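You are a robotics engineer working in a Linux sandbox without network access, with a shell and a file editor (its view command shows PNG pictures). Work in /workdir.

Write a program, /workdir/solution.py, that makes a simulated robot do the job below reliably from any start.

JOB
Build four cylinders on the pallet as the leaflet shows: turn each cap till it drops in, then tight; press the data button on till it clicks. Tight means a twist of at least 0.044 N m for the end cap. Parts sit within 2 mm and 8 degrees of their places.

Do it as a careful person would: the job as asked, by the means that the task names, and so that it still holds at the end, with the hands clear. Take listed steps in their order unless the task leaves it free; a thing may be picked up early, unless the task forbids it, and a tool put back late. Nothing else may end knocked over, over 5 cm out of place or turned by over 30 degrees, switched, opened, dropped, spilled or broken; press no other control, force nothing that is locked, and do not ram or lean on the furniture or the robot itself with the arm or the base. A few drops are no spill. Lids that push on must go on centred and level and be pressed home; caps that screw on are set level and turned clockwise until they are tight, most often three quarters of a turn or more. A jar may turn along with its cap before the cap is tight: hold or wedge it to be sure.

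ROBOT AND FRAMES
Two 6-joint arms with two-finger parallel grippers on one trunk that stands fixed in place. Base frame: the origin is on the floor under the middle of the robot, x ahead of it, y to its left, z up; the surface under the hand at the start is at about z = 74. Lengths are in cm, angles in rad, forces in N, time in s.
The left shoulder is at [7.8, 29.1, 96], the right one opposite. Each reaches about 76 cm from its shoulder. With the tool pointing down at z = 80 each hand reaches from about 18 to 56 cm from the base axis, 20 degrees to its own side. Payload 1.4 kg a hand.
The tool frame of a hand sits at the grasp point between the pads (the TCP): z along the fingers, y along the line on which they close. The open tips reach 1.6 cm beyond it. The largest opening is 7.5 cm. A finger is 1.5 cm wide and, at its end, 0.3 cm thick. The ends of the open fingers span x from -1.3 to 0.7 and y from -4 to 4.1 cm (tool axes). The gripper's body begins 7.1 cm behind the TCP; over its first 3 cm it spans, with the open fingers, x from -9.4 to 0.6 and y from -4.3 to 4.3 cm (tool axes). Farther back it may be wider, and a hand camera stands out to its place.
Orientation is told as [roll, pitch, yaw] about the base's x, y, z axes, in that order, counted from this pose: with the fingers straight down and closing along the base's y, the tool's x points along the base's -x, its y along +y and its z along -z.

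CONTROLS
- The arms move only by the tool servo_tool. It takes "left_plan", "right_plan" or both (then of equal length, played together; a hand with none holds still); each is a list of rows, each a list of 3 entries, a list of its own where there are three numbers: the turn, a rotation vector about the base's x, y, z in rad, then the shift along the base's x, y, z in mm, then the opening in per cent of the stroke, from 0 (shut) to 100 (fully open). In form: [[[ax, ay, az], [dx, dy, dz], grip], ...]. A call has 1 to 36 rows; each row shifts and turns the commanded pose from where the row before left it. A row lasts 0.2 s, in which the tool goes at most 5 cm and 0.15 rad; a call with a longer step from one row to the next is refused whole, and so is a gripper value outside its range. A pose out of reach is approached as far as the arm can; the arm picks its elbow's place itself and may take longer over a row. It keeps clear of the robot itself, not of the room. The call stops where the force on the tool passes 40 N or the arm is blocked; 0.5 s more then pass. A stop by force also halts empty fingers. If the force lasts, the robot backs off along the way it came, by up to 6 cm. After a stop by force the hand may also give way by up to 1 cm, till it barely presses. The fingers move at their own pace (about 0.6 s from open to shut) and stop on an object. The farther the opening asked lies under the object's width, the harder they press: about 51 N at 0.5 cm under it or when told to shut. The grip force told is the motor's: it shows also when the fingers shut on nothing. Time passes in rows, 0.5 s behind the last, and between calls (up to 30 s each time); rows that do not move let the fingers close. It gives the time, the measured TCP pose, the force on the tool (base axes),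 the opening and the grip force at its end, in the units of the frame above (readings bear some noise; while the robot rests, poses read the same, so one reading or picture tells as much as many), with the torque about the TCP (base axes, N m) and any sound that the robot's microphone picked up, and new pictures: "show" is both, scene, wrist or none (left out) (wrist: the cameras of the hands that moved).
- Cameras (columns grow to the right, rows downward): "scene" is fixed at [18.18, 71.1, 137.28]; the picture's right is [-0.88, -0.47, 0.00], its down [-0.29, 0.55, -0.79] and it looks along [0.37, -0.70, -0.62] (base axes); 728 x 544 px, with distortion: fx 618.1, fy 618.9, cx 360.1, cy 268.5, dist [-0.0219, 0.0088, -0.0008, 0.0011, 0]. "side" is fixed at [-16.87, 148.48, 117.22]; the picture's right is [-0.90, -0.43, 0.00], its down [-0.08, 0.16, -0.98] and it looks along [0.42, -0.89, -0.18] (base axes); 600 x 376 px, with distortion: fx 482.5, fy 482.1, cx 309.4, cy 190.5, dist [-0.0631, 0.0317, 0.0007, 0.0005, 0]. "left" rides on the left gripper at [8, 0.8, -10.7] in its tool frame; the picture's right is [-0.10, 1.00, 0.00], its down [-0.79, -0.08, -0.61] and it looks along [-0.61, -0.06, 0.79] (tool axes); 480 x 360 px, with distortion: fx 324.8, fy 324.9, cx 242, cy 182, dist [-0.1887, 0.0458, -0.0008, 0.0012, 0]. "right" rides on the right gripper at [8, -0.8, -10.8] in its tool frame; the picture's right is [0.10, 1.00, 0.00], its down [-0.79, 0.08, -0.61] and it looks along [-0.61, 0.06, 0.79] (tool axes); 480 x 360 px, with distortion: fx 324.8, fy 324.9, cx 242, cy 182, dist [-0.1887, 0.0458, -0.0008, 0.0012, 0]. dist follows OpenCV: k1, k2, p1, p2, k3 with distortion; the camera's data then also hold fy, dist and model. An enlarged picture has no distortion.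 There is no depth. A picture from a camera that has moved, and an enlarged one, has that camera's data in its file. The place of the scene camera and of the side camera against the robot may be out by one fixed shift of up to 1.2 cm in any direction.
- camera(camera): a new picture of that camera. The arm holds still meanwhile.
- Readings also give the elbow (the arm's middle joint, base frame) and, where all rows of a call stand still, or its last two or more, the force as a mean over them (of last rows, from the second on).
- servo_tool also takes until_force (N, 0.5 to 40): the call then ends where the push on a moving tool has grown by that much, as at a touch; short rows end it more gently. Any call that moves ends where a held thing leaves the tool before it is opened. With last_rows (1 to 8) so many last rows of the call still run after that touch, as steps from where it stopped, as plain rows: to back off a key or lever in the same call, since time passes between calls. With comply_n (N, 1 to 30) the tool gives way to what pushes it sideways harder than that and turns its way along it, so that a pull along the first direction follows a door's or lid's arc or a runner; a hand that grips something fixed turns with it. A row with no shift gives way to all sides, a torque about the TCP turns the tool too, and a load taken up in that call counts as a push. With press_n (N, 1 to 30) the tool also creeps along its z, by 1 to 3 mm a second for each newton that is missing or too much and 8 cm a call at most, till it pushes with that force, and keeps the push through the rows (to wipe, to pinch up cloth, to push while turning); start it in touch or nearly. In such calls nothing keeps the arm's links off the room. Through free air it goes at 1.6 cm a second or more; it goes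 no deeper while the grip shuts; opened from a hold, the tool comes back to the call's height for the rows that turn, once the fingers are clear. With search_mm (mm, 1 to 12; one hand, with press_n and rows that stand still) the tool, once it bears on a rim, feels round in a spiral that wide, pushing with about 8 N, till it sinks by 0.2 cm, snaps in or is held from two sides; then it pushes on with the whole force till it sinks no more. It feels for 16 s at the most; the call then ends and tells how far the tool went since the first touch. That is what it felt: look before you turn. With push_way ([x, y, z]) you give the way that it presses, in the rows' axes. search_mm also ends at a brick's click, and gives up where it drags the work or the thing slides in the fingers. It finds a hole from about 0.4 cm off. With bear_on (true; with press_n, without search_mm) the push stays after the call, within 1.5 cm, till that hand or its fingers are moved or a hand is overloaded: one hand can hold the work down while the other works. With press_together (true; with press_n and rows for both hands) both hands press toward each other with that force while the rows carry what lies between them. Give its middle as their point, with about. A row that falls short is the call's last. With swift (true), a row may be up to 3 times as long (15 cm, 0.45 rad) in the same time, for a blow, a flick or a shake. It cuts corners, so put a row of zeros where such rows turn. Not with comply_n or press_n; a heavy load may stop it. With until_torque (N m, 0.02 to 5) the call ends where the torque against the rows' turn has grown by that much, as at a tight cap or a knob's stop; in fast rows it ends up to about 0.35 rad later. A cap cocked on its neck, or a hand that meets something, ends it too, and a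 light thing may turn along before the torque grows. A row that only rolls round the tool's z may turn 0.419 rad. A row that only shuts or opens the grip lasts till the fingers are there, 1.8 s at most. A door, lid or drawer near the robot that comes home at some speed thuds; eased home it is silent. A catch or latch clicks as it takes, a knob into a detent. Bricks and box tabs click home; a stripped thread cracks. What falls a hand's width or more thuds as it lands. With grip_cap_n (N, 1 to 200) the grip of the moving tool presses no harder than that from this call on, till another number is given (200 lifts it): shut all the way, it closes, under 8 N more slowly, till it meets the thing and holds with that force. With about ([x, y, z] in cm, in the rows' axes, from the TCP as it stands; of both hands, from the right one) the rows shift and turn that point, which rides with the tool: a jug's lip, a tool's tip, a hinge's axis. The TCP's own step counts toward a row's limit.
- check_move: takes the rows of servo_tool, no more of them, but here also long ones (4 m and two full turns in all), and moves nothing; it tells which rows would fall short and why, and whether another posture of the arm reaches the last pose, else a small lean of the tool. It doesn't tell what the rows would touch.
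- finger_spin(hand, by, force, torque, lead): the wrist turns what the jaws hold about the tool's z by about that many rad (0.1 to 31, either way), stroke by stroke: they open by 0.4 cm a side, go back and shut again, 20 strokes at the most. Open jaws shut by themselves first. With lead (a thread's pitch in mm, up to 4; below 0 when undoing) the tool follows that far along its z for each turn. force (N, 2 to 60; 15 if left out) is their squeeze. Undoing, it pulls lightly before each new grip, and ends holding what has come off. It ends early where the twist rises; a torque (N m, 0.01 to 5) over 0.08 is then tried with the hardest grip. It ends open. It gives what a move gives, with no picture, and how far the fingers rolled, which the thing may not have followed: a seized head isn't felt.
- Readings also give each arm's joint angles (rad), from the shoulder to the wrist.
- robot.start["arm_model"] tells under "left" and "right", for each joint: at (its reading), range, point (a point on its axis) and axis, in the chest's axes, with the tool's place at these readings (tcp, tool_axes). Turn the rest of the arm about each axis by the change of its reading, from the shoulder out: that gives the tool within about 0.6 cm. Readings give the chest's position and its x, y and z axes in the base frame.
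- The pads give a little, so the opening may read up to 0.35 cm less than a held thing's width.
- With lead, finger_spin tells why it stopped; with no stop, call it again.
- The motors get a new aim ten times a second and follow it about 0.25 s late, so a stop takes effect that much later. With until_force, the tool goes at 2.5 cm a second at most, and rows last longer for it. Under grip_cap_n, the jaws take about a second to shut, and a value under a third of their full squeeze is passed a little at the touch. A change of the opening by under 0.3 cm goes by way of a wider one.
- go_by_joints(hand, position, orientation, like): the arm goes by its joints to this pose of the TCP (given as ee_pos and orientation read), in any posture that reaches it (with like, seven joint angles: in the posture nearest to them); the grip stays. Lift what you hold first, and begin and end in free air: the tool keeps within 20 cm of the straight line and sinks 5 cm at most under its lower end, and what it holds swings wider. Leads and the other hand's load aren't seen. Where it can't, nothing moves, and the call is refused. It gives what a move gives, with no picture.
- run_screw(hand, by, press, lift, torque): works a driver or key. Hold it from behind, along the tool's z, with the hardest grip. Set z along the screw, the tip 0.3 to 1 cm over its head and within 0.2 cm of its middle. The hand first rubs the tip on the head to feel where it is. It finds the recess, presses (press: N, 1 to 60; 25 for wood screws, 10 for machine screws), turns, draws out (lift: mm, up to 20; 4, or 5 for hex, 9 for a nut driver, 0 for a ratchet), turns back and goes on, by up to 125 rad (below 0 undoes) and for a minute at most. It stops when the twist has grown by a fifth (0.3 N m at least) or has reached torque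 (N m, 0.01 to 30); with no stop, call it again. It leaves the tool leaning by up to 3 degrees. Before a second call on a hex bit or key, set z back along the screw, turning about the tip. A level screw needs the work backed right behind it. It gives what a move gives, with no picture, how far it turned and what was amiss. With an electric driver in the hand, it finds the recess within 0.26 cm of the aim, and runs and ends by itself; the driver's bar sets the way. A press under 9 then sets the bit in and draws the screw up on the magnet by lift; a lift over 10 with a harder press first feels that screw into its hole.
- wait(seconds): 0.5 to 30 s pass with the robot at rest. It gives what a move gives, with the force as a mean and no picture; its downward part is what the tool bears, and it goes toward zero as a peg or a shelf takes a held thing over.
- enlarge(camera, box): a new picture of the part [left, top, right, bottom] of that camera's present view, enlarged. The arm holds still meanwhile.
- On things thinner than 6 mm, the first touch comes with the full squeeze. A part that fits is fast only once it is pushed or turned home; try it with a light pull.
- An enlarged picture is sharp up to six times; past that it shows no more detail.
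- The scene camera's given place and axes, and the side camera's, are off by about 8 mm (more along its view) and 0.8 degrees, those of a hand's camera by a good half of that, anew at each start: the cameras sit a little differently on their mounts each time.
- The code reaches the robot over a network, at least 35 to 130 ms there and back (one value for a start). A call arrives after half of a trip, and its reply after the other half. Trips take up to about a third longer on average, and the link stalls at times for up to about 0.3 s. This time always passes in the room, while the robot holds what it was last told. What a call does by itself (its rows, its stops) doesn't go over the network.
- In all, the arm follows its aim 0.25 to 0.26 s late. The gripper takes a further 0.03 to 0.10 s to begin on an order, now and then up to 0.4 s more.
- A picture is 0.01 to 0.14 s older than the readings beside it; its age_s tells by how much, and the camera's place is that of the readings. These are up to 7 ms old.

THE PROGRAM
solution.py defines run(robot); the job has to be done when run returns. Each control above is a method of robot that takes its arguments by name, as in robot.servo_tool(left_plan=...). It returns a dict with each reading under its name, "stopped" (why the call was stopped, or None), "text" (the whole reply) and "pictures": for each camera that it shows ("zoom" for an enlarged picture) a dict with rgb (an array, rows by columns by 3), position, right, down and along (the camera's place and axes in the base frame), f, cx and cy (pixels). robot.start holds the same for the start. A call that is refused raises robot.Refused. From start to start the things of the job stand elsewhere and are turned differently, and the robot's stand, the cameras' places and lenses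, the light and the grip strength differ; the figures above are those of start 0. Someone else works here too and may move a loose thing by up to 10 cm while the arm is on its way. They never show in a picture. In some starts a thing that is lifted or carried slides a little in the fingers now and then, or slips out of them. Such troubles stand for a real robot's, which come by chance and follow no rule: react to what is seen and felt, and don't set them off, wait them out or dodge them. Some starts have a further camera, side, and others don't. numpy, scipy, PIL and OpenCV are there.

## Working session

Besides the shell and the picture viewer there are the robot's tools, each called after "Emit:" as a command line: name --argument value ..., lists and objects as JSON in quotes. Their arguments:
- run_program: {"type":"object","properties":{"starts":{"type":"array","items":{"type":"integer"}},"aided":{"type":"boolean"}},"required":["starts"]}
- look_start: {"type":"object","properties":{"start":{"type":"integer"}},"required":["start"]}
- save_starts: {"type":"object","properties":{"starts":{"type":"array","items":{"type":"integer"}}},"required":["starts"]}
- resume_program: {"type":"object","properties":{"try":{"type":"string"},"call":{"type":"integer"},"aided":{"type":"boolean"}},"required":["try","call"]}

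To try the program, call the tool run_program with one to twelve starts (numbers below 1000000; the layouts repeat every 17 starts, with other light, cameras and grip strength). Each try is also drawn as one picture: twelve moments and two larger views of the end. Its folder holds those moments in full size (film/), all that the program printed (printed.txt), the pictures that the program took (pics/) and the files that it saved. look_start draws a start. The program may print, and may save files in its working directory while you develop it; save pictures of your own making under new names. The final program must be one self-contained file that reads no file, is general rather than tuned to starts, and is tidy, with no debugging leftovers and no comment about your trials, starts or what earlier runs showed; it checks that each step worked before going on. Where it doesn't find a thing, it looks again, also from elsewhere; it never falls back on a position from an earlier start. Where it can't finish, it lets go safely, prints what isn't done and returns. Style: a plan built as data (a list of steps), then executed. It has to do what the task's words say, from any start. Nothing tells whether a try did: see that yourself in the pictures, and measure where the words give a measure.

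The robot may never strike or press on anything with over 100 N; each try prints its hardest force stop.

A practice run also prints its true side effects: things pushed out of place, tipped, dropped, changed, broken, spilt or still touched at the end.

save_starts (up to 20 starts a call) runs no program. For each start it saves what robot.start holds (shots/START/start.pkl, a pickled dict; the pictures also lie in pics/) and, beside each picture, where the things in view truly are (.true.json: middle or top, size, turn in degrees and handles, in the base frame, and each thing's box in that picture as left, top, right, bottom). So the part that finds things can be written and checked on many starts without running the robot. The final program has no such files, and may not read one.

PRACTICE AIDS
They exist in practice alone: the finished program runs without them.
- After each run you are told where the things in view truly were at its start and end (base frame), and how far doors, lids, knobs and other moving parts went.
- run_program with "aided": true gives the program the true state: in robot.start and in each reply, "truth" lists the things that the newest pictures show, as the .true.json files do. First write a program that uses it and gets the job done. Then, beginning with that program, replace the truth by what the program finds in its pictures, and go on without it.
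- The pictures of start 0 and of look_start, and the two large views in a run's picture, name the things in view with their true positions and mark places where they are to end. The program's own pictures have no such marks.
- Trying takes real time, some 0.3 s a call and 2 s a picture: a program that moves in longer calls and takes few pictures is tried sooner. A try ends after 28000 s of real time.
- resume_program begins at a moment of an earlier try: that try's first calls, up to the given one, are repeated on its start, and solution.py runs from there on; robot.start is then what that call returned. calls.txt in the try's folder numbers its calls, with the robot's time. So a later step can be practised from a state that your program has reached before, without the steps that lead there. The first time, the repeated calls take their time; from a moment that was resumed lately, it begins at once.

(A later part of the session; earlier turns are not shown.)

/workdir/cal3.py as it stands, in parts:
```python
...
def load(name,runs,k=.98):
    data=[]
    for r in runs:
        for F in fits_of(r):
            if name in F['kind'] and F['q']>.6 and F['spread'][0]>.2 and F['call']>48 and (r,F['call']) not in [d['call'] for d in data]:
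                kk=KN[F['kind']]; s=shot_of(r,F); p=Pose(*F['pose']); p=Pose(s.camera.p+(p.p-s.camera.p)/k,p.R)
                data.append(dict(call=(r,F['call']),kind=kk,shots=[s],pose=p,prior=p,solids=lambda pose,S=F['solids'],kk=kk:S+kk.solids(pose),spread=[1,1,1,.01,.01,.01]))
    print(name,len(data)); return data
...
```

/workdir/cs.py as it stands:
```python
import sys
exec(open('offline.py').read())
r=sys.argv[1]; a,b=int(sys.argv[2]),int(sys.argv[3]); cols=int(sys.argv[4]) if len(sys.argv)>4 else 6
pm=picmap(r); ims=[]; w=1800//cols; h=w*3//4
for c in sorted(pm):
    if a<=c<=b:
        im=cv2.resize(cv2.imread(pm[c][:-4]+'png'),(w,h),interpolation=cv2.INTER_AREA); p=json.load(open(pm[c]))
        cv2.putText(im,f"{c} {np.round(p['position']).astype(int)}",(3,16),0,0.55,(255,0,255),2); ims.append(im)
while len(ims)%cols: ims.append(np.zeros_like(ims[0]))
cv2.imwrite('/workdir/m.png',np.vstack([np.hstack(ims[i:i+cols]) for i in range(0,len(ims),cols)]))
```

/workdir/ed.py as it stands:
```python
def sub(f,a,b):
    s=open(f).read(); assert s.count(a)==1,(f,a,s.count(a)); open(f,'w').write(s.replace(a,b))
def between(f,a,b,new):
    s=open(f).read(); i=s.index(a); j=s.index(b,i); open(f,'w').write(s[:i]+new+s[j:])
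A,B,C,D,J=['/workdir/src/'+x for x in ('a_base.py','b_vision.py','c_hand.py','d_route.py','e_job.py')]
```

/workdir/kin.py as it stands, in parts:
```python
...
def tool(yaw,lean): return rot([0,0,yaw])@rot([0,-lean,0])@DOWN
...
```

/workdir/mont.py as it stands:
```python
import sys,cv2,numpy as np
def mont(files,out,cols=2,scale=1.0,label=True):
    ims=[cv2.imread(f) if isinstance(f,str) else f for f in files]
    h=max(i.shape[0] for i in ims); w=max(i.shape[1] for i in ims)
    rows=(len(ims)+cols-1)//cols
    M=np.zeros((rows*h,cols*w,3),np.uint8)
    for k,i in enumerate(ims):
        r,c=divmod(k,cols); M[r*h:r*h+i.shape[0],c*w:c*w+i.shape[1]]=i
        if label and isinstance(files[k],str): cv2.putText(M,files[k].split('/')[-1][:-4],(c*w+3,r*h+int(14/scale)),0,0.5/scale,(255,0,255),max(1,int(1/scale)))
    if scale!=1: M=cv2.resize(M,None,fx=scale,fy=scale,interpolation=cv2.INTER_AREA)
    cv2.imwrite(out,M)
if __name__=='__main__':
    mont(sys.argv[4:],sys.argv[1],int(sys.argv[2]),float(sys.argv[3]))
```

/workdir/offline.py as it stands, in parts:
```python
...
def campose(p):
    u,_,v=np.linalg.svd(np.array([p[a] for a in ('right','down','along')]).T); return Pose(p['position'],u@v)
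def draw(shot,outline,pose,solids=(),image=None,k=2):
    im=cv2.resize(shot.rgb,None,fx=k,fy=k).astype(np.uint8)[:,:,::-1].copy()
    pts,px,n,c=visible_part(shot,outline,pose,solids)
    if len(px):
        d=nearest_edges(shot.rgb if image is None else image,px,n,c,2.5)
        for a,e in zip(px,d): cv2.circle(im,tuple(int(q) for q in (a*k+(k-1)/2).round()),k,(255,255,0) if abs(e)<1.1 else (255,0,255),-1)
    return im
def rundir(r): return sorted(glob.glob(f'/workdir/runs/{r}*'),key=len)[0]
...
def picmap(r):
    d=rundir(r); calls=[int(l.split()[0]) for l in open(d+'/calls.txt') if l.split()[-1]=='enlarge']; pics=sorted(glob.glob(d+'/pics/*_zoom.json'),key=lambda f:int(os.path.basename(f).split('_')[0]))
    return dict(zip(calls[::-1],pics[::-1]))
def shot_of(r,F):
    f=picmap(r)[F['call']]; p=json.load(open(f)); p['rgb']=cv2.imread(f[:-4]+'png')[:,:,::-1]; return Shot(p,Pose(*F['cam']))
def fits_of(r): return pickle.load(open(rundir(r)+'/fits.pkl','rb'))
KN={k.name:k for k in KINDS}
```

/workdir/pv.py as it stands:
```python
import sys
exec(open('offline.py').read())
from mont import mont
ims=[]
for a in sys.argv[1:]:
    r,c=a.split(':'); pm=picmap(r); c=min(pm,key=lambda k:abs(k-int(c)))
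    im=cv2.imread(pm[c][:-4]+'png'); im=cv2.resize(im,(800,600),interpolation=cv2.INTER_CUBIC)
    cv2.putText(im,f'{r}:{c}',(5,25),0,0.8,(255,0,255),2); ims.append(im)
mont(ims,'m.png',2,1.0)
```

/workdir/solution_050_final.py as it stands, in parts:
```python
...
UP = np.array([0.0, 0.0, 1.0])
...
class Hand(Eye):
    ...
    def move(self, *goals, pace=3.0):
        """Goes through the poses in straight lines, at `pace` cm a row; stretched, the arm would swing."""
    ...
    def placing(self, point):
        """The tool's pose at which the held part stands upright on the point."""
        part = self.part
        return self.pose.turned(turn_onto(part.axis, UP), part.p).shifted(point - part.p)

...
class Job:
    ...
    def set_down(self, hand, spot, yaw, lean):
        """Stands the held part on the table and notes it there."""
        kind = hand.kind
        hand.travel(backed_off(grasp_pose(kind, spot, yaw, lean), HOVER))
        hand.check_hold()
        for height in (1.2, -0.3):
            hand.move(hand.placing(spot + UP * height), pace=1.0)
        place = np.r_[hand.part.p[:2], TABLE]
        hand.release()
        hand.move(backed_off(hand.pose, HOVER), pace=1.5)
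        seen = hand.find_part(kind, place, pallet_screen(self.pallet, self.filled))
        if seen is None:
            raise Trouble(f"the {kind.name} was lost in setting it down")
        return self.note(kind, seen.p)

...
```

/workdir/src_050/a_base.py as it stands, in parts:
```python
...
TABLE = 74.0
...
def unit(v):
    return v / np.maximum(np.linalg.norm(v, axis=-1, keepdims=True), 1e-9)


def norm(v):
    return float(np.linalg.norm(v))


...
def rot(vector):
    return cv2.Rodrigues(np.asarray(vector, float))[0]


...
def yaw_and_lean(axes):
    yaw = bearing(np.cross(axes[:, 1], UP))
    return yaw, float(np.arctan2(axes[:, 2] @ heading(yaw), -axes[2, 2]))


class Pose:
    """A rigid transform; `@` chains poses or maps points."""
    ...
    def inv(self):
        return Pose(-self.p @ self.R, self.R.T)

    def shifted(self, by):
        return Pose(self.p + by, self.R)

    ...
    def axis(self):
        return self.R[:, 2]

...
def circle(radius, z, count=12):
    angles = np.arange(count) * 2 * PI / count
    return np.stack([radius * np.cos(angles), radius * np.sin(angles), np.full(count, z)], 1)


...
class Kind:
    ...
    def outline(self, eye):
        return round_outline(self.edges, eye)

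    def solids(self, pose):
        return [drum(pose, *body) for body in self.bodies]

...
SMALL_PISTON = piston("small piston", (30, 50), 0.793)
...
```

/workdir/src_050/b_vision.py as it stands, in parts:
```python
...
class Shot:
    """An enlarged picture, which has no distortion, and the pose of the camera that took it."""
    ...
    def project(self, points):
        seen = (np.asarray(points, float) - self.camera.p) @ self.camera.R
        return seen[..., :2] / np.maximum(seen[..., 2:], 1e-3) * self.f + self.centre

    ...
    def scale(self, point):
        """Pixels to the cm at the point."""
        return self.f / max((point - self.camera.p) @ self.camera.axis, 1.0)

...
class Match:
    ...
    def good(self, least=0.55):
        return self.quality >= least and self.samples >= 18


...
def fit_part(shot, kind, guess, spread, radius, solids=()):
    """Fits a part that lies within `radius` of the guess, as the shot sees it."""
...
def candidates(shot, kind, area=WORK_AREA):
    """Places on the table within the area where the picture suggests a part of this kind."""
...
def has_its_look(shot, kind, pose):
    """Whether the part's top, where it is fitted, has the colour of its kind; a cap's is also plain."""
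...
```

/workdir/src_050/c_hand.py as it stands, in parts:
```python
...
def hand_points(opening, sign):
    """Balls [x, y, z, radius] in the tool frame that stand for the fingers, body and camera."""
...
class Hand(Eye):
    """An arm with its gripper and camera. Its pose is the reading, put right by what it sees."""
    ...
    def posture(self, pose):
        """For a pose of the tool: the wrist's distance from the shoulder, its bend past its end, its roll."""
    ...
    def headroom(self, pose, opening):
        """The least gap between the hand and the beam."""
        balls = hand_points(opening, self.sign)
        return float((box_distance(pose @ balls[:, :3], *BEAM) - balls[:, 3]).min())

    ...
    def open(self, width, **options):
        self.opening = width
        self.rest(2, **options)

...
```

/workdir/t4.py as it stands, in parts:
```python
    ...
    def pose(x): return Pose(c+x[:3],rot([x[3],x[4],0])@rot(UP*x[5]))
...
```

View /workdir/m.png

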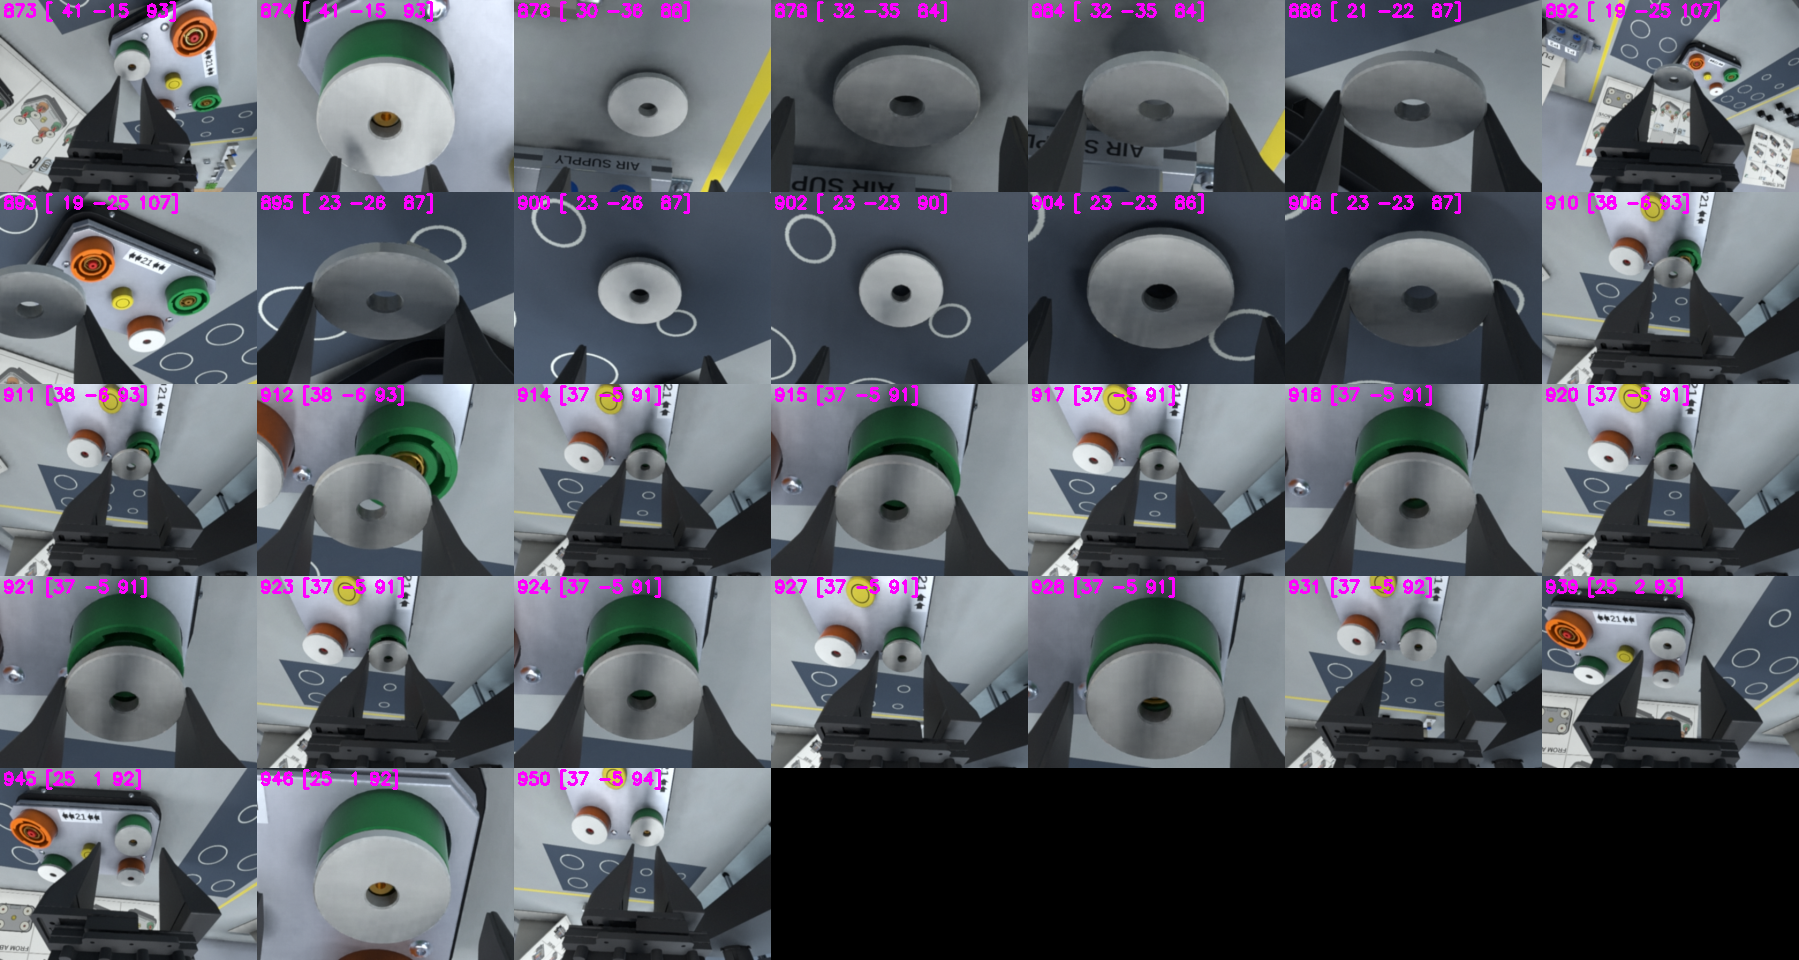

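```bash
cd /workdir && cat > t26.py <<'E'
exec(open('offline.py').read())
r='050_start129'; pm=picmap(r)
p0=json.load(open(rundir(r)+'/pics/000_right.json'))
S=pickle.load(open('shots/10/start.pkl','rb'))
class R: start=S
h=Hand(R,'right')
for c in (884,886,892,895,900):
    p=json.load(open(pm[c])); tool=campose(p)@h.told_mount.inv()
    b=hand_points(4.0,-1); P=tool@b[:,:3]
    print(c,np.round(tool.p,1),np.round(yaw_and_lean(tool.R),2),'headroom %.1f'%h.headroom(tool,4.0),'lowest body %.1f'%(P[:,2]-b[:,3])[b[:,2]<-5].min(), np.round(P[b[:,2]<-5][(P[:,2]-b[:,3])[b[:,2]<-5].argmin()],1))
E
python3 t26.py; sed -n 883,896p runs/050_start129/calls.txt; python3 pv.py 050_start129:884 050_start129:886 050_start129:892 050_start129:895
```

```text
884 [ 43.3 -33.2  77.6] [0.1  0.41] headroom 12.8 lowest body 81.6 [ 40.9 -29.5  82.4]
886 [ 26.3 -10.9  80.6] [1.1  0.42] headroom 3.6 lowest body 84.6 [ 21.9 -11.   85.4]
892 [ 27.4 -19.   99.3] [0.56 0.31] headroom 15.9 lowest body 103.6 [ 24.1 -16.7 104.4]
895 [ 30.3 -17.5  80.8] [0.82 0.43] headroom 4.5 lowest body 84.8 [ 26.  -16.5  85.6]
900 [ 30.2 -17.3  80.4] [0.82 0.43] headroom 4.4 lowest body 84.4 [ 26.  -16.3  85.2]
883 980.7 s servo_tool
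884 980.7 s enlarge
885 985.0 s servo_tool
886 985.0 s enlarge
887 986.4 s servo_tool
888 987.5 s servo_tool
889 988.6 s servo_tool
890 990.8 s servo_tool
891 993.6 s servo_tool
892 993.6 s enlarge
893 993.8 s enlarge
894 996.4 s servo_tool
895 996.4 s enlarge
896 997.8 s servo_tool
```

View /workdir/m.png

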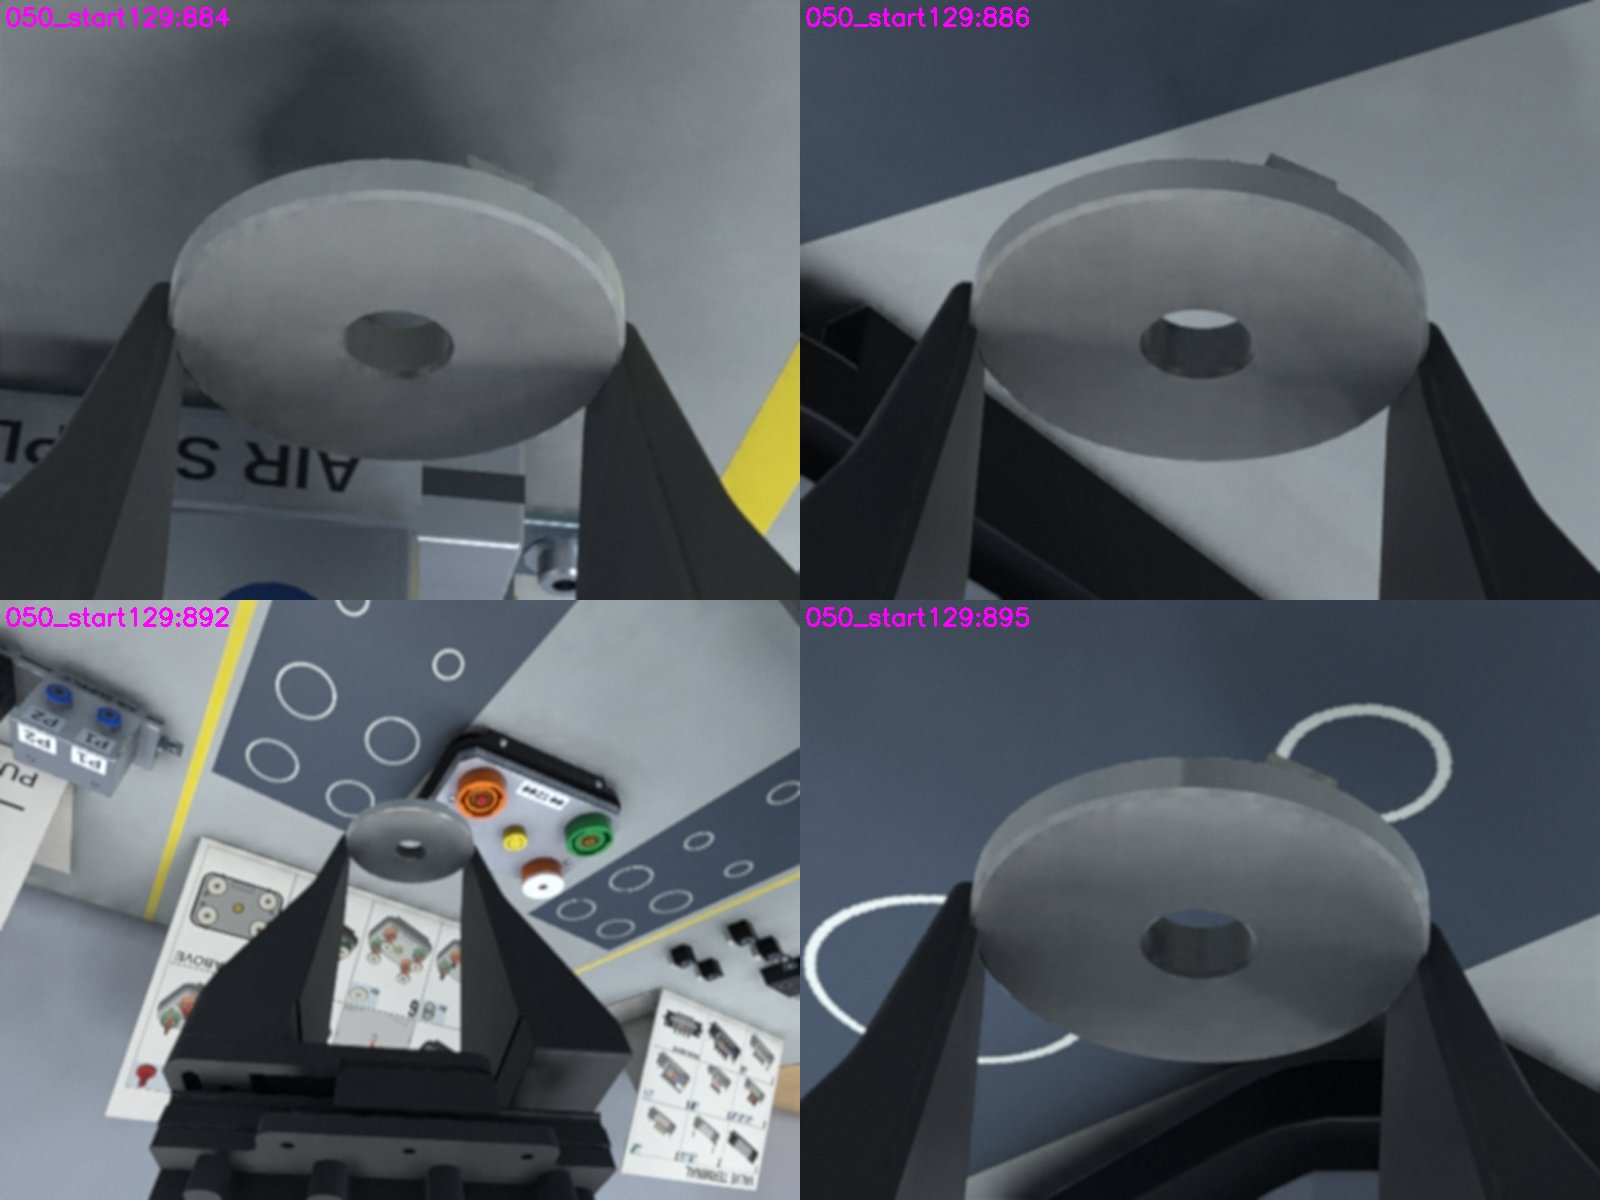

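```bash
cd /workdir && cat > solution.py <<'E'
import cv2, numpy as np
def brief(r): print(' | '.join(l for l in r['text'].split('\n') if l.startswith(('right','stop','heard','sound')) or 'row' in l)[:600])
def run(robot):
    brief(robot.start)
    for t in (robot.start.get('truth') or {}).get('things', []) if isinstance(robot.start.get('truth'), dict) else robot.start.get('truth') or []:
        if t['centre'][2] < 76: print(t['name'], t['centre'])
    robot.camera(camera='scene'); robot.camera(camera='right')
    try: robot.camera(camera='side')
    except robot.Refused: pass
    r = robot.wait(seconds=0.5); brief(r)
    for i in range(5):
        r = robot.servo_tool(right_plan=[[[0, 0, 0], [0, 0, -3], 0]]); brief(r)
        if r['stopped']: break
    robot.camera(camera='scene'); robot.camera(camera='right')
E
```

```text
(no output)
```

Emit:
resume_program --try "050_start129" --call 887 --aided true

```text
start 129: the program ran to its end; ended at 991 s after 11 calls; force stops 0; side effects: wj cap is still touched; picture: runs/051_start129/film.png
truly, at the start (base frame, cm): workpiece pallet middle [38.5, -1.0, 76.4], turned -171.0 degrees; wide-bore barrel middle [27.2, 20.6, 75.2], turned 83.0 degrees; large piston middle [26.9, 3.5, 75.1], turned -82.0 degrees; coil spring middle [33.3, 21.9, 74.8], turned -148.0 degrees; narrow-bore barrel middle [55.7, 32.5, 75.2], turned -136.0 degrees; small piston middle [27.4, 27.2, 75.1], turned -106.0 degrees; coil spring middle [38.9, -20.7, 74.8], turned 157.0 degrees; wide-bore barrel middle [38.5, 23.5, 75.2], turned 92.0 degrees; large piston middle [59.6, 24.6, 75.1], turned 85.0 degrees; coil spring middle [22.0, -3.1, 74.8], turned -136.0 degrees; narrow-bore barrel middle [46.0, 20.1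, 75.2], turned 87.0 degrees; small piston middle [29.3, 37.6, 75.1], turned 67.0 degrees; coil spring middle [18.9, 1.0, 74.8], turned 156.0 degrees; end cap middle [43.4, -33.2, 74.4], turned 91.0 degrees; end cap middle [51.7, -21.4, 74.4], turned -100.0 degrees; end cap middle [49.9, 2.9, 74.4], turned -15.0 degrees
truly, at the end (base frame, cm): workpiece pallet middle [38.5, -1.1, 76.4], turned -171.0 degrees; wide-bore barrel middle [36.1, -7.1, 78.7], turned 53.0 degrees; large piston middle [36.1, -7.1, 78.8], turned -101.0 degrees; coil spring middle [41.0, 4.9, 79.0], turned -177.0 degrees; narrow-bore barrel middle [42.7, -6.0, 78.7], turned 173.0 degrees; small piston middle [34.3, 3.8, 78.8], turned -140.0 degrees; coil spring middle [42.7, -6.0, 79.0], turned 172.0 degrees; wide-bore barrel middle [40.9, 4.9, 78.7], turned 58.0 degrees; large piston middle [40.9, 5.0, 78.8], turned 46.0 degrees; coil spring middle [34.4, 3.8, 79.0], turned -174.0 degrees; narrow-bore barrel middle [34.3, 3.8, 78.7], turned 46.0 degrees; small piston middle [42.7, -6.0, 78.8], turned -42.0 degrees; coil spring middle [36.0, -7.2, 79.0], turned 142.0 degrees; end cap middle [26.4, -11.3, 74.5], turned 148.0 degrees; end cap middle [42.7, -6.0, 80.0], turned -71.0 degrees; end cap middle [40.9, 4.9, 80.0], turned -46.0 degrees
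th: 3.86 | right_grasp_force: 27.1 | right_joint angles: [0.747, 0.258, 0.0, 2.532, -0.052, 1.454, -0.335] | right_elbow: [12.4, -24.1, 121.5] | right joints allow a turn about the tool's z of: [0.349, -0.873]
end cap [26.4, -11.4, 75.2]
right_ee_pos: [26.51, -10.31, 76.79] | right_orientation: [-0.03, -0.417, 1.112] | right_force: [1.3, -0.8, 0.6] | right_mean force: [0.38, -0.22, 0.44] | right_wrist_torque: [0.0, 0.0, 0.0] | right_grip_width: 3.86 | right_grasp_force: 26.9 | right_joint angles: [0.747, 0.258, 0.0, 2.532, -0.052, 1.452, -0.337] | right_elbow: [12.4, -24.1, 121.5]
right_ee_pos: [26.58, -10.3, 76.56] | right_orientation: [-0.03, -0.417, 1.112] | right_force: [0.4, 0.1, 0.5] | right_wrist_torque: [-0.01, -0.03, 0.0] | right_grip_width: 3.86 | right_grasp_force: 26.6 | right_joint angles: [0.745, 0.269, 0.0, 2.532, -0.063, 1.452, -0.337] | right_elbow: [12.61, -23.92, 121.41] | right joints allow a turn about the tool's z of: [0.349, -0.873]
right_ee_pos: [26.58, -10.31, 76.2] | right_orientation: [-0.03, -0.417, 1.112] | right_force: [-0.3, 0.4, 0.6] | right_wrist_torque: [-0.02, 0.02, -0.01] | right_grip_width: 3.86 | right_grasp_force: 27.1 | right_joint angles: [0.745, 0.286, 0.0, 2.534, -0.079, 1.452, -0.335] | right_elbow: [12.9, -23.6, 121.29] | right joints allow a turn about the tool's z of: [0.349, -0.873]
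right_ee_pos: [26.56, -10.26, 76.02] | right_orientation: [-0.03, -0.417, 1.114] | right_force: [0.7, -0.8, 5.0] | right_wrist_torque: [-0.04, 0.16, 0.03] | right_grip_width: 3.86 | right_grasp_force: 26.6 | right_joint angles: [0.747, 0.293, 0.0, 2.536, -0.091, 1.454, -0.335] | right_elbow: [13.1, -23.51, 121.3] | right joints allow a turn about the tool's z of: [0.349, -0.873]
right_ee_pos: [26.59, -10.28, 76.01] | right_orientation: [-0.03, -0.417, 1.112] | right_force: [-1.4, -1.9, 6.8] | right_wrist_torque: [0.01, 0.16, 0.05] | right_grip_width: 3.86 | right_grasp_force: 27.4 | right_joint angles: [0.745, 0.293, 0.0, 2.536, -0.091, 1.452, -0.335] | right_elbow: [13.1, -23.51, 121.3] | right joints allow a turn about the tool's z of: [0.349, -0.873]
right_ee_pos: [26.56, -10.25, 76.0] | right_orientation: [-0.03, -0.417, 1.114] | right_force: [-0.3, -1.4, 11.7] | right_wrist_torque: [0.01, 0.35, 0.13] | right_grip_width: 3.86 | right_grasp_force: 26.2 | right_joint angles: [0.749, 0.295, 0.0, 2.536, -0.093, 1.454, -0.335] | right_elbow: [13.09, -23.41, 121.31] | right joints allow a turn about the tool's z of: [0.349, -0.873]
```

```bash
cd /workdir && cat > solution.py <<'E'
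def brief(tag, r): print(tag, r['stopped'], r['right_ee_pos'], r['right_force'], r['right_wrist_torque'])
def run(robot):
    for n, d in ((2, 15), (5, 15), (2, 18), (5, 18), (4, 15), (2, 15)):
        r = robot.servo_tool(right_plan=[[[0, 0, 0], [0, 0, -d / n], 0]] * n); brief((n, d), r)
        for _ in range(2):
            up = 10 * (76.79 - r['right_ee_pos'][2]) + (6 if _ == 0 else 0)
            r = robot.servo_tool(right_plan=[[[0, 0, 0], [0, 0, up / 3], 0]] * 3)
        brief('   back', r)
E
```

```text
(no output)
```

Emit:
resume_program --try "050_start129" --call 887 --aided true

```text
start 129: the program ran to its end; ended at 1008 s after 18 calls; force stops 1, the hardest at 40 N; side effects: wj cap is still touched; picture: runs/052_start129/film.png
truly, at the start (base frame, cm): workpiece pallet middle [38.5, -1.0, 76.4], turned -171.0 degrees; wide-bore barrel middle [27.2, 20.6, 75.2], turned 83.0 degrees; large piston middle [26.9, 3.5, 75.1], turned -82.0 degrees; coil spring middle [33.3, 21.9, 74.8], turned -148.0 degrees; narrow-bore barrel middle [55.7, 32.5, 75.2], turned -136.0 degrees; small piston middle [27.4, 27.2, 75.1], turned -106.0 degrees; coil spring middle [38.9, -20.7, 74.8], turned 157.0 degrees; wide-bore barrel middle [38.5, 23.5, 75.2], turned 92.0 degrees; large piston middle [59.6, 24.6, 75.1], turned 85.0 degrees; coil spring middle [22.0, -3.1, 74.8], turned -136.0 degrees; narrow-bore barrel middle [46.0, 20.1, 75.2], turned 87.0 degrees; small piston middle [29.3, 37.6, 75.1], turned 67.0 degrees; coil spring middle [18.9, 1.0, 74.8], turned 156.0 degrees; end cap middle [43.4, -33.2, 74.4], turned 91.0 degrees; end cap middle [51.7, -21.4, 74.4], turned -100.0 degrees; end cap middle [49.9, 2.9, 74.4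], turned -15.0 degrees
truly, at the end (base frame, cm): workpiece pallet middle [38.5, -1.1, 76.4], turned -171.0 degrees; wide-bore barrel middle [36.1, -7.1, 78.7], turned 53.0 degrees; large piston middle [36.1, -7.1, 78.8], turned -101.0 degrees; narrow-bore barrel middle [42.7, -6.0, 78.7], turned 173.0 degrees; small piston middle [34.3, 3.8, 78.8], turned -140.0 degrees; wide-bore barrel middle [40.9, 4.9, 78.7], turned 58.0 degrees; coil spring middle [34.4, 3.8, 79.0], turned -174.0 degrees; narrow-bore barrel middle [34.3, 3.8, 78.7], turned 46.0 degrees; coil spring middle [36.0, -7.2, 79.0], turned 142.0 degrees; end cap middle [26.4, -11.3, 75.5], turned 149.0 degrees; end cap middle [42.7, -6.0, 80.0], turned -71.0 degrees; end cap middle [40.9, 4.9, 80.0], turned -46.0 degrees; end cap middle [22.0, -18.3, 74.4], turned 28.0 degrees; data button middle [38.5, -1.1, 78.9], turned 149.0 degrees; silencer middle [23.3, 42.7, 76.6], turned -90.0 degrees; supply fitting middle [23.3, 37.7, 75.7], turned -90.0 degrees
(2, 15) None [26.56, -10.26, 75.97] [-2.0, -3.4, 13.1] [0.11, 0.23, 0.1]
   back None [26.41, -10.45, 76.88] [0.2, 0.0, -1.6] [0.03, -0.03, 0.02]
(5, 15) None [26.59, -10.23, 76.03] [-0.8, -1.5, 5.8] [0.02, 0.13, 0.05]
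   back None [26.47, -10.37, 76.84] [1.1, -0.5, -2.2] [-0.03, 0.0, 0.02]
(2, 18) None [26.7, -10.19, 76.0] [-2.7, -3.4, 12.8] [0.07, 0.23, 0.1]
   back None [26.41, -10.43, 76.74] [0.8, 0.0, -2.0] [-0.01, -0.05, -0.03]
(5, 18) None [26.64, -10.23, 76.0] [-1.9, -2.7, 12.9] [0.01, 0.25, 0.07]
   back None [26.35, -10.43, 76.82] [-0.1, -0.2, -1.4] [-0.02, -0.05, -0.01]
(4, 15) None [26.6, -10.2, 76.0] [-1.3, -0.8, 8.9] [-0.01, 0.2, 0.07]
   back None [26.41, -10.37, 76.82] [1.0, 0.1, -0.5] [0.02, -0.03, 0.0]
(2, 15) stopped in row 2 (right hand): the force on the tool passed its limit at 40 N (the readings are from after the stop); the commanded pose is now the measured one [26.67, -10.17, 76.04] [-0.7, 0.0, 1.3] [0.01, 0.01, 0.01]
   back None [26.61, -10.31, 77.09] [-0.8, -0.3, 0.9] [0.0, 0.03, -0.01]
```

```bash
cd /workdir && cp solution_050_final.py solution.py && cat > e15.py <<'E'
exec(open('ed.py').read())
sub(J,'''        for height in (1.2, -0.3):
            hand.move(hand.placing(spot + UP * height), pace=1.0)
''','''        for height, pace in ((1.5, 1.0), (-0.3, 0.3)):
            hand.move(hand.placing(spot + UP * height), pace=pace)
''')
E
python3 e15.py; python3 cs.py 050_start131 580 690 10
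```

```text
(no output)
```

View /workdir/m.png

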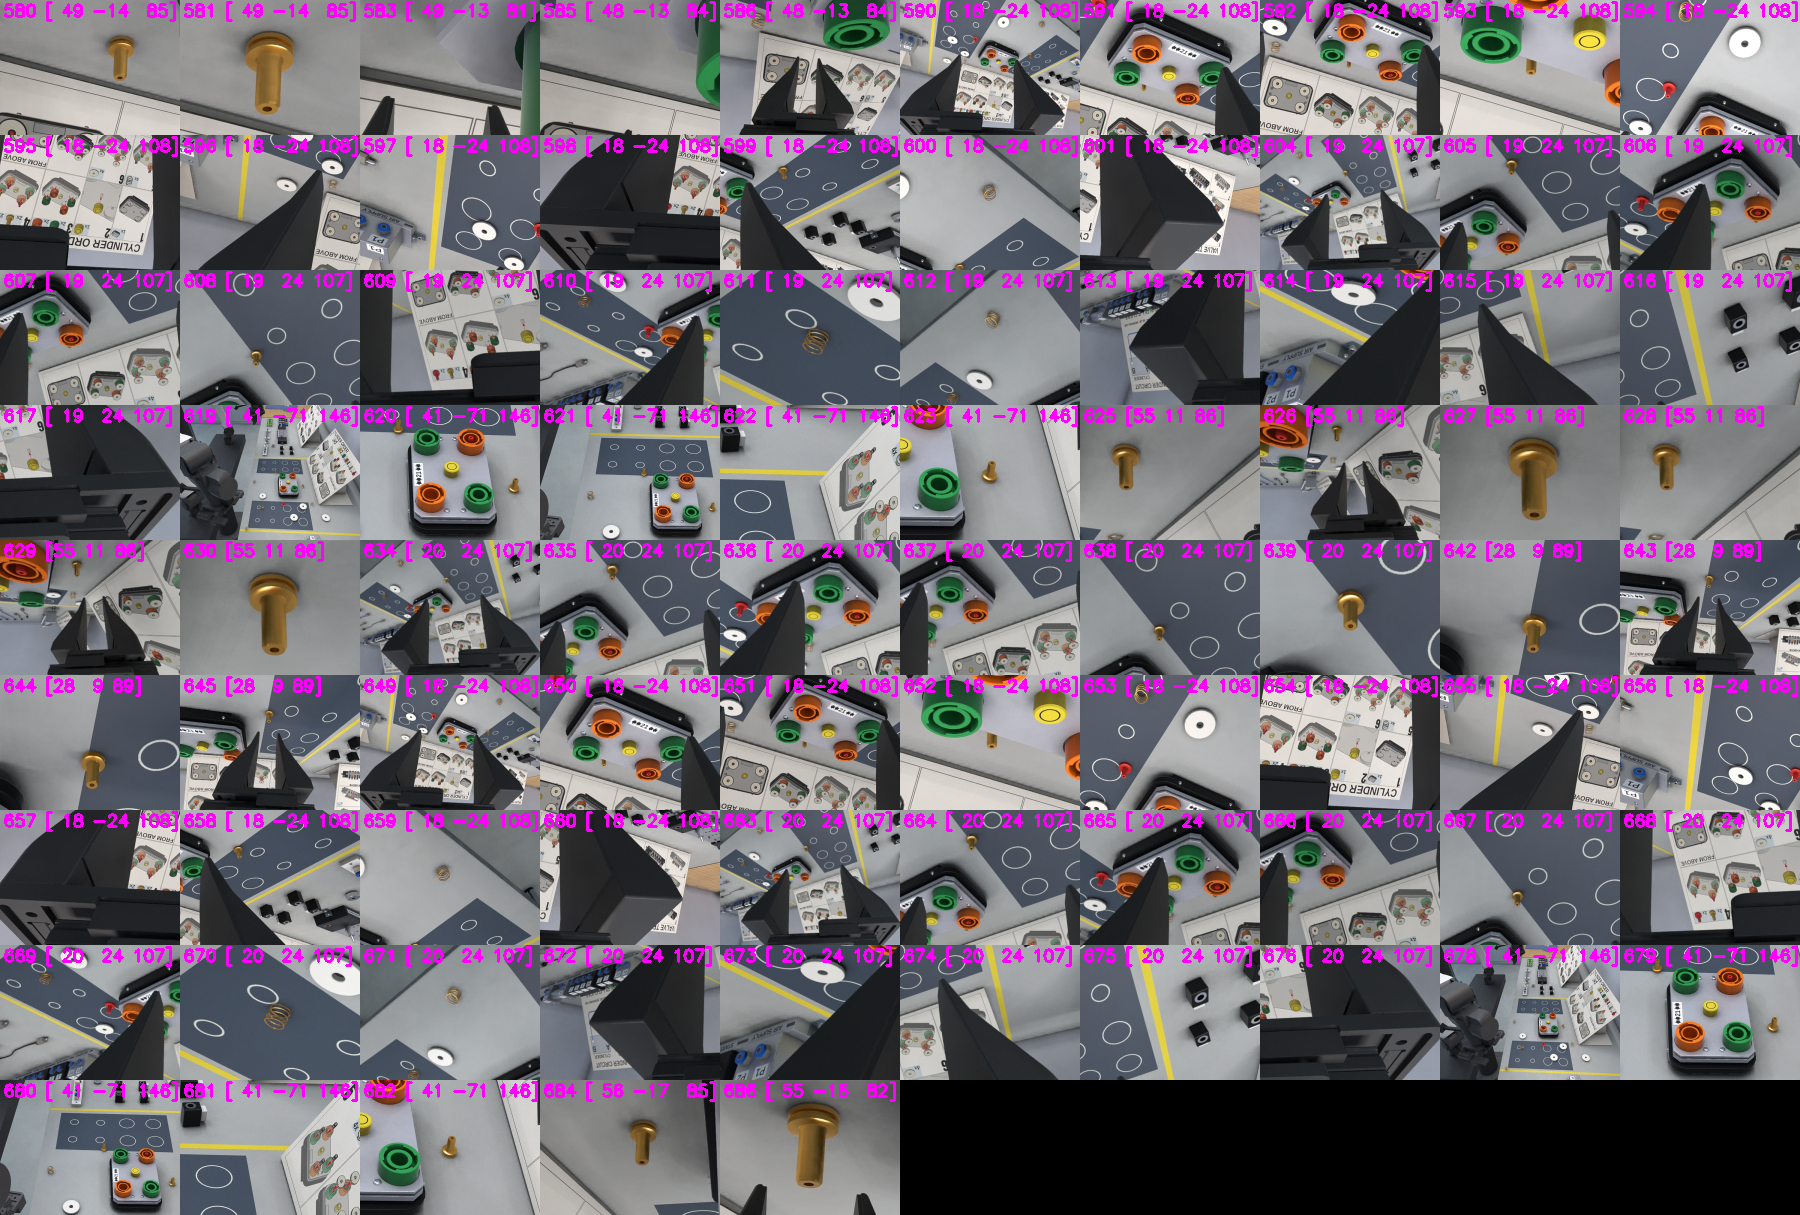

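```bash
cd /workdir && cat > t27.py <<'E'
exec(open('offline.py').read())
import sys
r='050_start131'; pm=picmap(r); ims=[]
def shot(c):
    p=json.load(open(pm[c])); p['rgb']=cv2.imread(pm[c][:-4]+'png')[:,:,::-1]; return Shot(p,campose(p))
k=SMALL_PISTON
for c in (581,625,627,628,630,639,642,644,684):
    sh=shot(c); cs=candidates(sh,k)
    for place in cs[:1]:
        m=fit_part(sh,k,Pose(place),[0.6]*3+[0.04,0.04,1.0],0.6,[])
        m2=fit_part(sh,k,m.pose,[2.0]*3+[0.1,0.1,1.0],0.6,[])
        print(c,len(cs),np.round(sh.camera.p,1),'scale %.0f'%sh.scale(place),np.round(place,1),'|',np.round(m.pose.p,2),np.round(np.degrees(m.pose.axis[:2]),1),'q%.2f'%m.quality,has_its_look(sh,k,m.pose),'|',np.round(m2.pose.p,2),np.round(np.degrees(m2.pose.axis[:2]),1),'q%.2f'%m2.quality)
        im=draw(sh,k.outline(m.pose.inv()@sh.camera.p),m.pose,k.solids(m.pose),k=3)
        cc=(sh.project(m.pose@(UP*1.0))*3).astype(int); h=int(sh.scale(m.pose.p)*1.8*3)
        im=cv2.copyMakeBorder(im,h,h,h,h,cv2.BORDER_CONSTANT); ims.append(cv2.resize(im[cc[1]:cc[1]+2*h,cc[0]:cc[0]+2*h],(400,400)))
    if not cs: print(c,'no candidates')
while len(ims)%3: ims.append(0*ims[0])
cv2.imwrite('m.png',np.vstack([np.hstack(ims[i:i+3]) for i in range(0,len(ims),3)]))
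E
python3 t27.py
```

```text
581 1 [ 49.4 -14.5  85.3] scale 78 [63.5 -7.6 74. ] | [63.11 -7.76 74.58] [-0.4 -2.2] q1.00 True | [63.1  -7.76 74.58] [-0.4 -2.3] q1.00
625 1 [54.9 10.7 85.9] scale 36 [62.6 -8.  74. ] | [62.43 -8.28 74.43] [1.9 0.1] q0.42 True | [62.43 -8.35 74.4 ] [2.9 0.4] q0.41
627 1 [54.9 10.7 85.9] scale 64 [62.6 -8.  74. ] | [62.45 -7.89 74.59] [-2.2 -1.2] q0.49 True | [62.31 -7.4  74.78] [-3.3 -5.2] q0.49
628 1 [54.9 10.7 85.9] scale 36 [62.6 -8.  74. ] | [62.35 -7.37 74.36] [ 0.3 -0.2] q0.45 True | [61.97 -6.72 75.42] [-5.1  9.2] q0.62
630 1 [54.9 10.7 85.9] scale 64 [62.6 -8.  74. ] | [62.46 -7.96 74.55] [-1.2 -1.2] q0.43 True | [62.29 -7.47 74.88] [-4.  1.] q0.51
639 1 [ 19.8  24.1 106.6] scale 42 [47.2  6.3 74. ] | [46.59  6.59 75.09] [-3.1  2.6] q0.78 True | [45.89  7.09 75.97] [-5.8  3.1] q0.99
642 1 [27.7  8.5 89.5] scale 38 [42.8 10.3 74. ] | [42.33 10.31 74.72] [-0.8 -2.3] q0.97 True | [42.31 10.3  74.73] [-0.9 -2.4] q0.96
644 1 [27.7  8.5 89.5] scale 38 [42.8 10.3 74. ] | [42.32 10.3  74.76] [-0.9 -2.3] q0.96 True | [42.31 10.3  74.78] [-0.9 -2.4] q0.96
684 1 [ 55.7 -16.8  85.2] scale 43 [60.2 -1.7 74. ] | [60.26 -1.49 74.21] [ 0.5 -2.3] q0.88 True | [60.24 -1.52 74.24] [ 0.3 -3.2] q0.87
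```

```bash
cd /workdir && cat > t28.py <<'E'
exec(open('offline.py').read())
r='050_start131'; pm=picmap(r); ims=[]
def shot(c):
    p=json.load(open(pm[c])); p['rgb']=cv2.imread(pm[c][:-4]+'png')[:,:,::-1]; return Shot(p,campose(p))
k=SMALL_PISTON
for c in (625,627):
    sh=shot(c); place=candidates(sh,k)[0]; res=[]
    for near in (-3,-1.5,0,1.5,3):
        for t in [UP*0]+list(circle(0.1,0,6)):
            g=Pose(place+near*unit(sh.camera.p-place),rot(t))
            m=fit_part(sh,k,g,[1,1,1,0.06,0.06,1.0],0.6,[]); res.append((m.quality,near,np.round(np.degrees(t[:2])),np.round(m.pose.p,1),np.round(np.degrees(m.pose.axis[:2]),1)))
    for x in sorted(res,key=lambda x:-x[0])[:6]: print(c,x)
S=pickle.load(open('shots/12/start.pkl','rb'))
class R: start=S
h=Hand(R,'left')
for c in (625,):
    p=json.load(open(pm[c])); tool=campose(p)@h.told_mount.inv(); print(np.round(tool.p,1),np.round(yaw_and_lean(tool.R),2),h.posture(tool))
E
python3 t28.py
```

```text
625 (0.9868421052631579, 3, array([0., 0.]), array([61.5, -5.2, 76. ]), array([-5.3,  1.3]))
625 (0.9868421052631579, 3, array([6., 0.]), array([61.5, -5.2, 76. ]), array([-5.2,  0.9]))
625 (0.9868421052631579, 3, array([-3., -5.]), array([61.5, -5.1, 76. ]), array([-5.6,  2.1]))
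625 (0.9868421052631579, 3, array([ 3., -5.]), array([61.5, -5.2, 76. ]), array([-5.3,  1.2]))
625 (0.8947368421052632, 3, array([-6.,  0.]), array([61.4, -5.1, 76.1]), array([-6.2,  4.3]))
625 (0.6710526315789473, 1.5, array([-3., -5.]), array([62.2, -6.7, 75.4]), array([-9.5,  6.4]))
627 (0.75, 3, array([-6.,  0.]), array([61.4, -5. , 76.2]), array([-6.4,  6. ]))
627 (0.7236842105263158, 3, array([0., 0.]), array([61.5, -5.1, 76. ]), array([-5.2,  0.9]))
627 (0.7236842105263158, 3, array([ 3., -5.]), array([61.5, -5.1, 76. ]), array([-5.3,  0.8]))
627 (0.6447368421052632, 3, array([-3., -5.]), array([61.6, -5.5, 76. ]), array([-6.7,  6.9]))
627 (0.5526315789473685, 1.5, array([-6.,  0.]), array([62. , -7.1, 75.2]), array([-1.9,  8.5]))
627 (0.5394736842105263, -3, array([0., 0.]), array([63.2, -9.9, 73.3]), array([ 2.2, -2.3]))
[61.2 -1.1 84.2] [-1.02  0.81] (np.float64(48.97974820626001), np.float64(-1.1094813714151364), -0.5802472041176419)
```

```bash
cd /workdir && cat > t29.py <<'E'
exec(open('offline.py').read())
import re,sys
from multiprocessing import Pool
def one(d):
    r=os.path.basename(d); F=fits_of(r); out=[]; n=0
    places=[(m[1],np.array(eval(m[2]))) for m in re.finditer(r'PLACE (.*?) (\[.*?\])',open(d+'/log.txt').read())]
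    for f in F:
        if f['kind']=='pallet' or f['radius']!=0.6 or f['spread'][3]!=0.04 or f['spread'][0]!=f['spread'][2] or not 0.33<=f['q']<0.82: continue
        k=KN[f['kind']]; slack=f['spread'][0]
        try: sh=shot_of(r,f)
        except KeyError: continue
        m=fit_part(sh,k,Pose(*f['guess']),f['spread'],0.6,f['solids']); n+=1; res=[]
        for nearer,enough in ((0.0,0.82),(1.2,0.82),(-1.2,0.82),(None,0),(2.6,0.68),(-2.6,0.68),(None,1)):
            if nearer is None:
                res.append((m,m.good(0.68) and m.pose.tilt<0.15 and abs(m.pose.p[2]-TABLE)<3.2*slack+0.7*enough*m.good(0.85) and has_its_look(sh,k,m.pose))); continue
            if m.good(0.33) and not m.good(enough):
                m=max(m,fit_part(sh,k,m.pose.shifted(nearer*unit(sh.camera.p-m.pose.p)),f['spread'],0.3,f['solids']),key=lambda m:m.quality)
        if res[1][1]!=res[0][1]:
            near=min([norm(p[:2]-m.pose.p[:2]) for nm,p in places if k.name.split()[0] in nm or k.name in nm]+[99])
            out.append(f"{r} {f['call']} {k.name} slack {slack} q{res[0][0].quality:.2f}->{m.quality:.2f} {np.round(m.pose.p,1)} true within {near:.1f}")
    return n,out
with Pool(8) as P:
    for n,out in P.imap(one,sorted(glob.glob('runs/04[79]_*'))):
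        print(n,end=' ')
        for o in out: print('\n'+o)
E
nproc; time timeout 500 python3 t29.py
```

```text
2
25 5 4 11 23 
047_start75 29 small piston slack 1.0 q0.55->0.72 [ 42.7 -18.6  71.1] true within 26.3
8 12 4 11 17 13 8 44 15 25 6 12 9 14 17 4 5 17 13 
real	0m50.115s
user	1m34.733s
sys	0m3.894s
```

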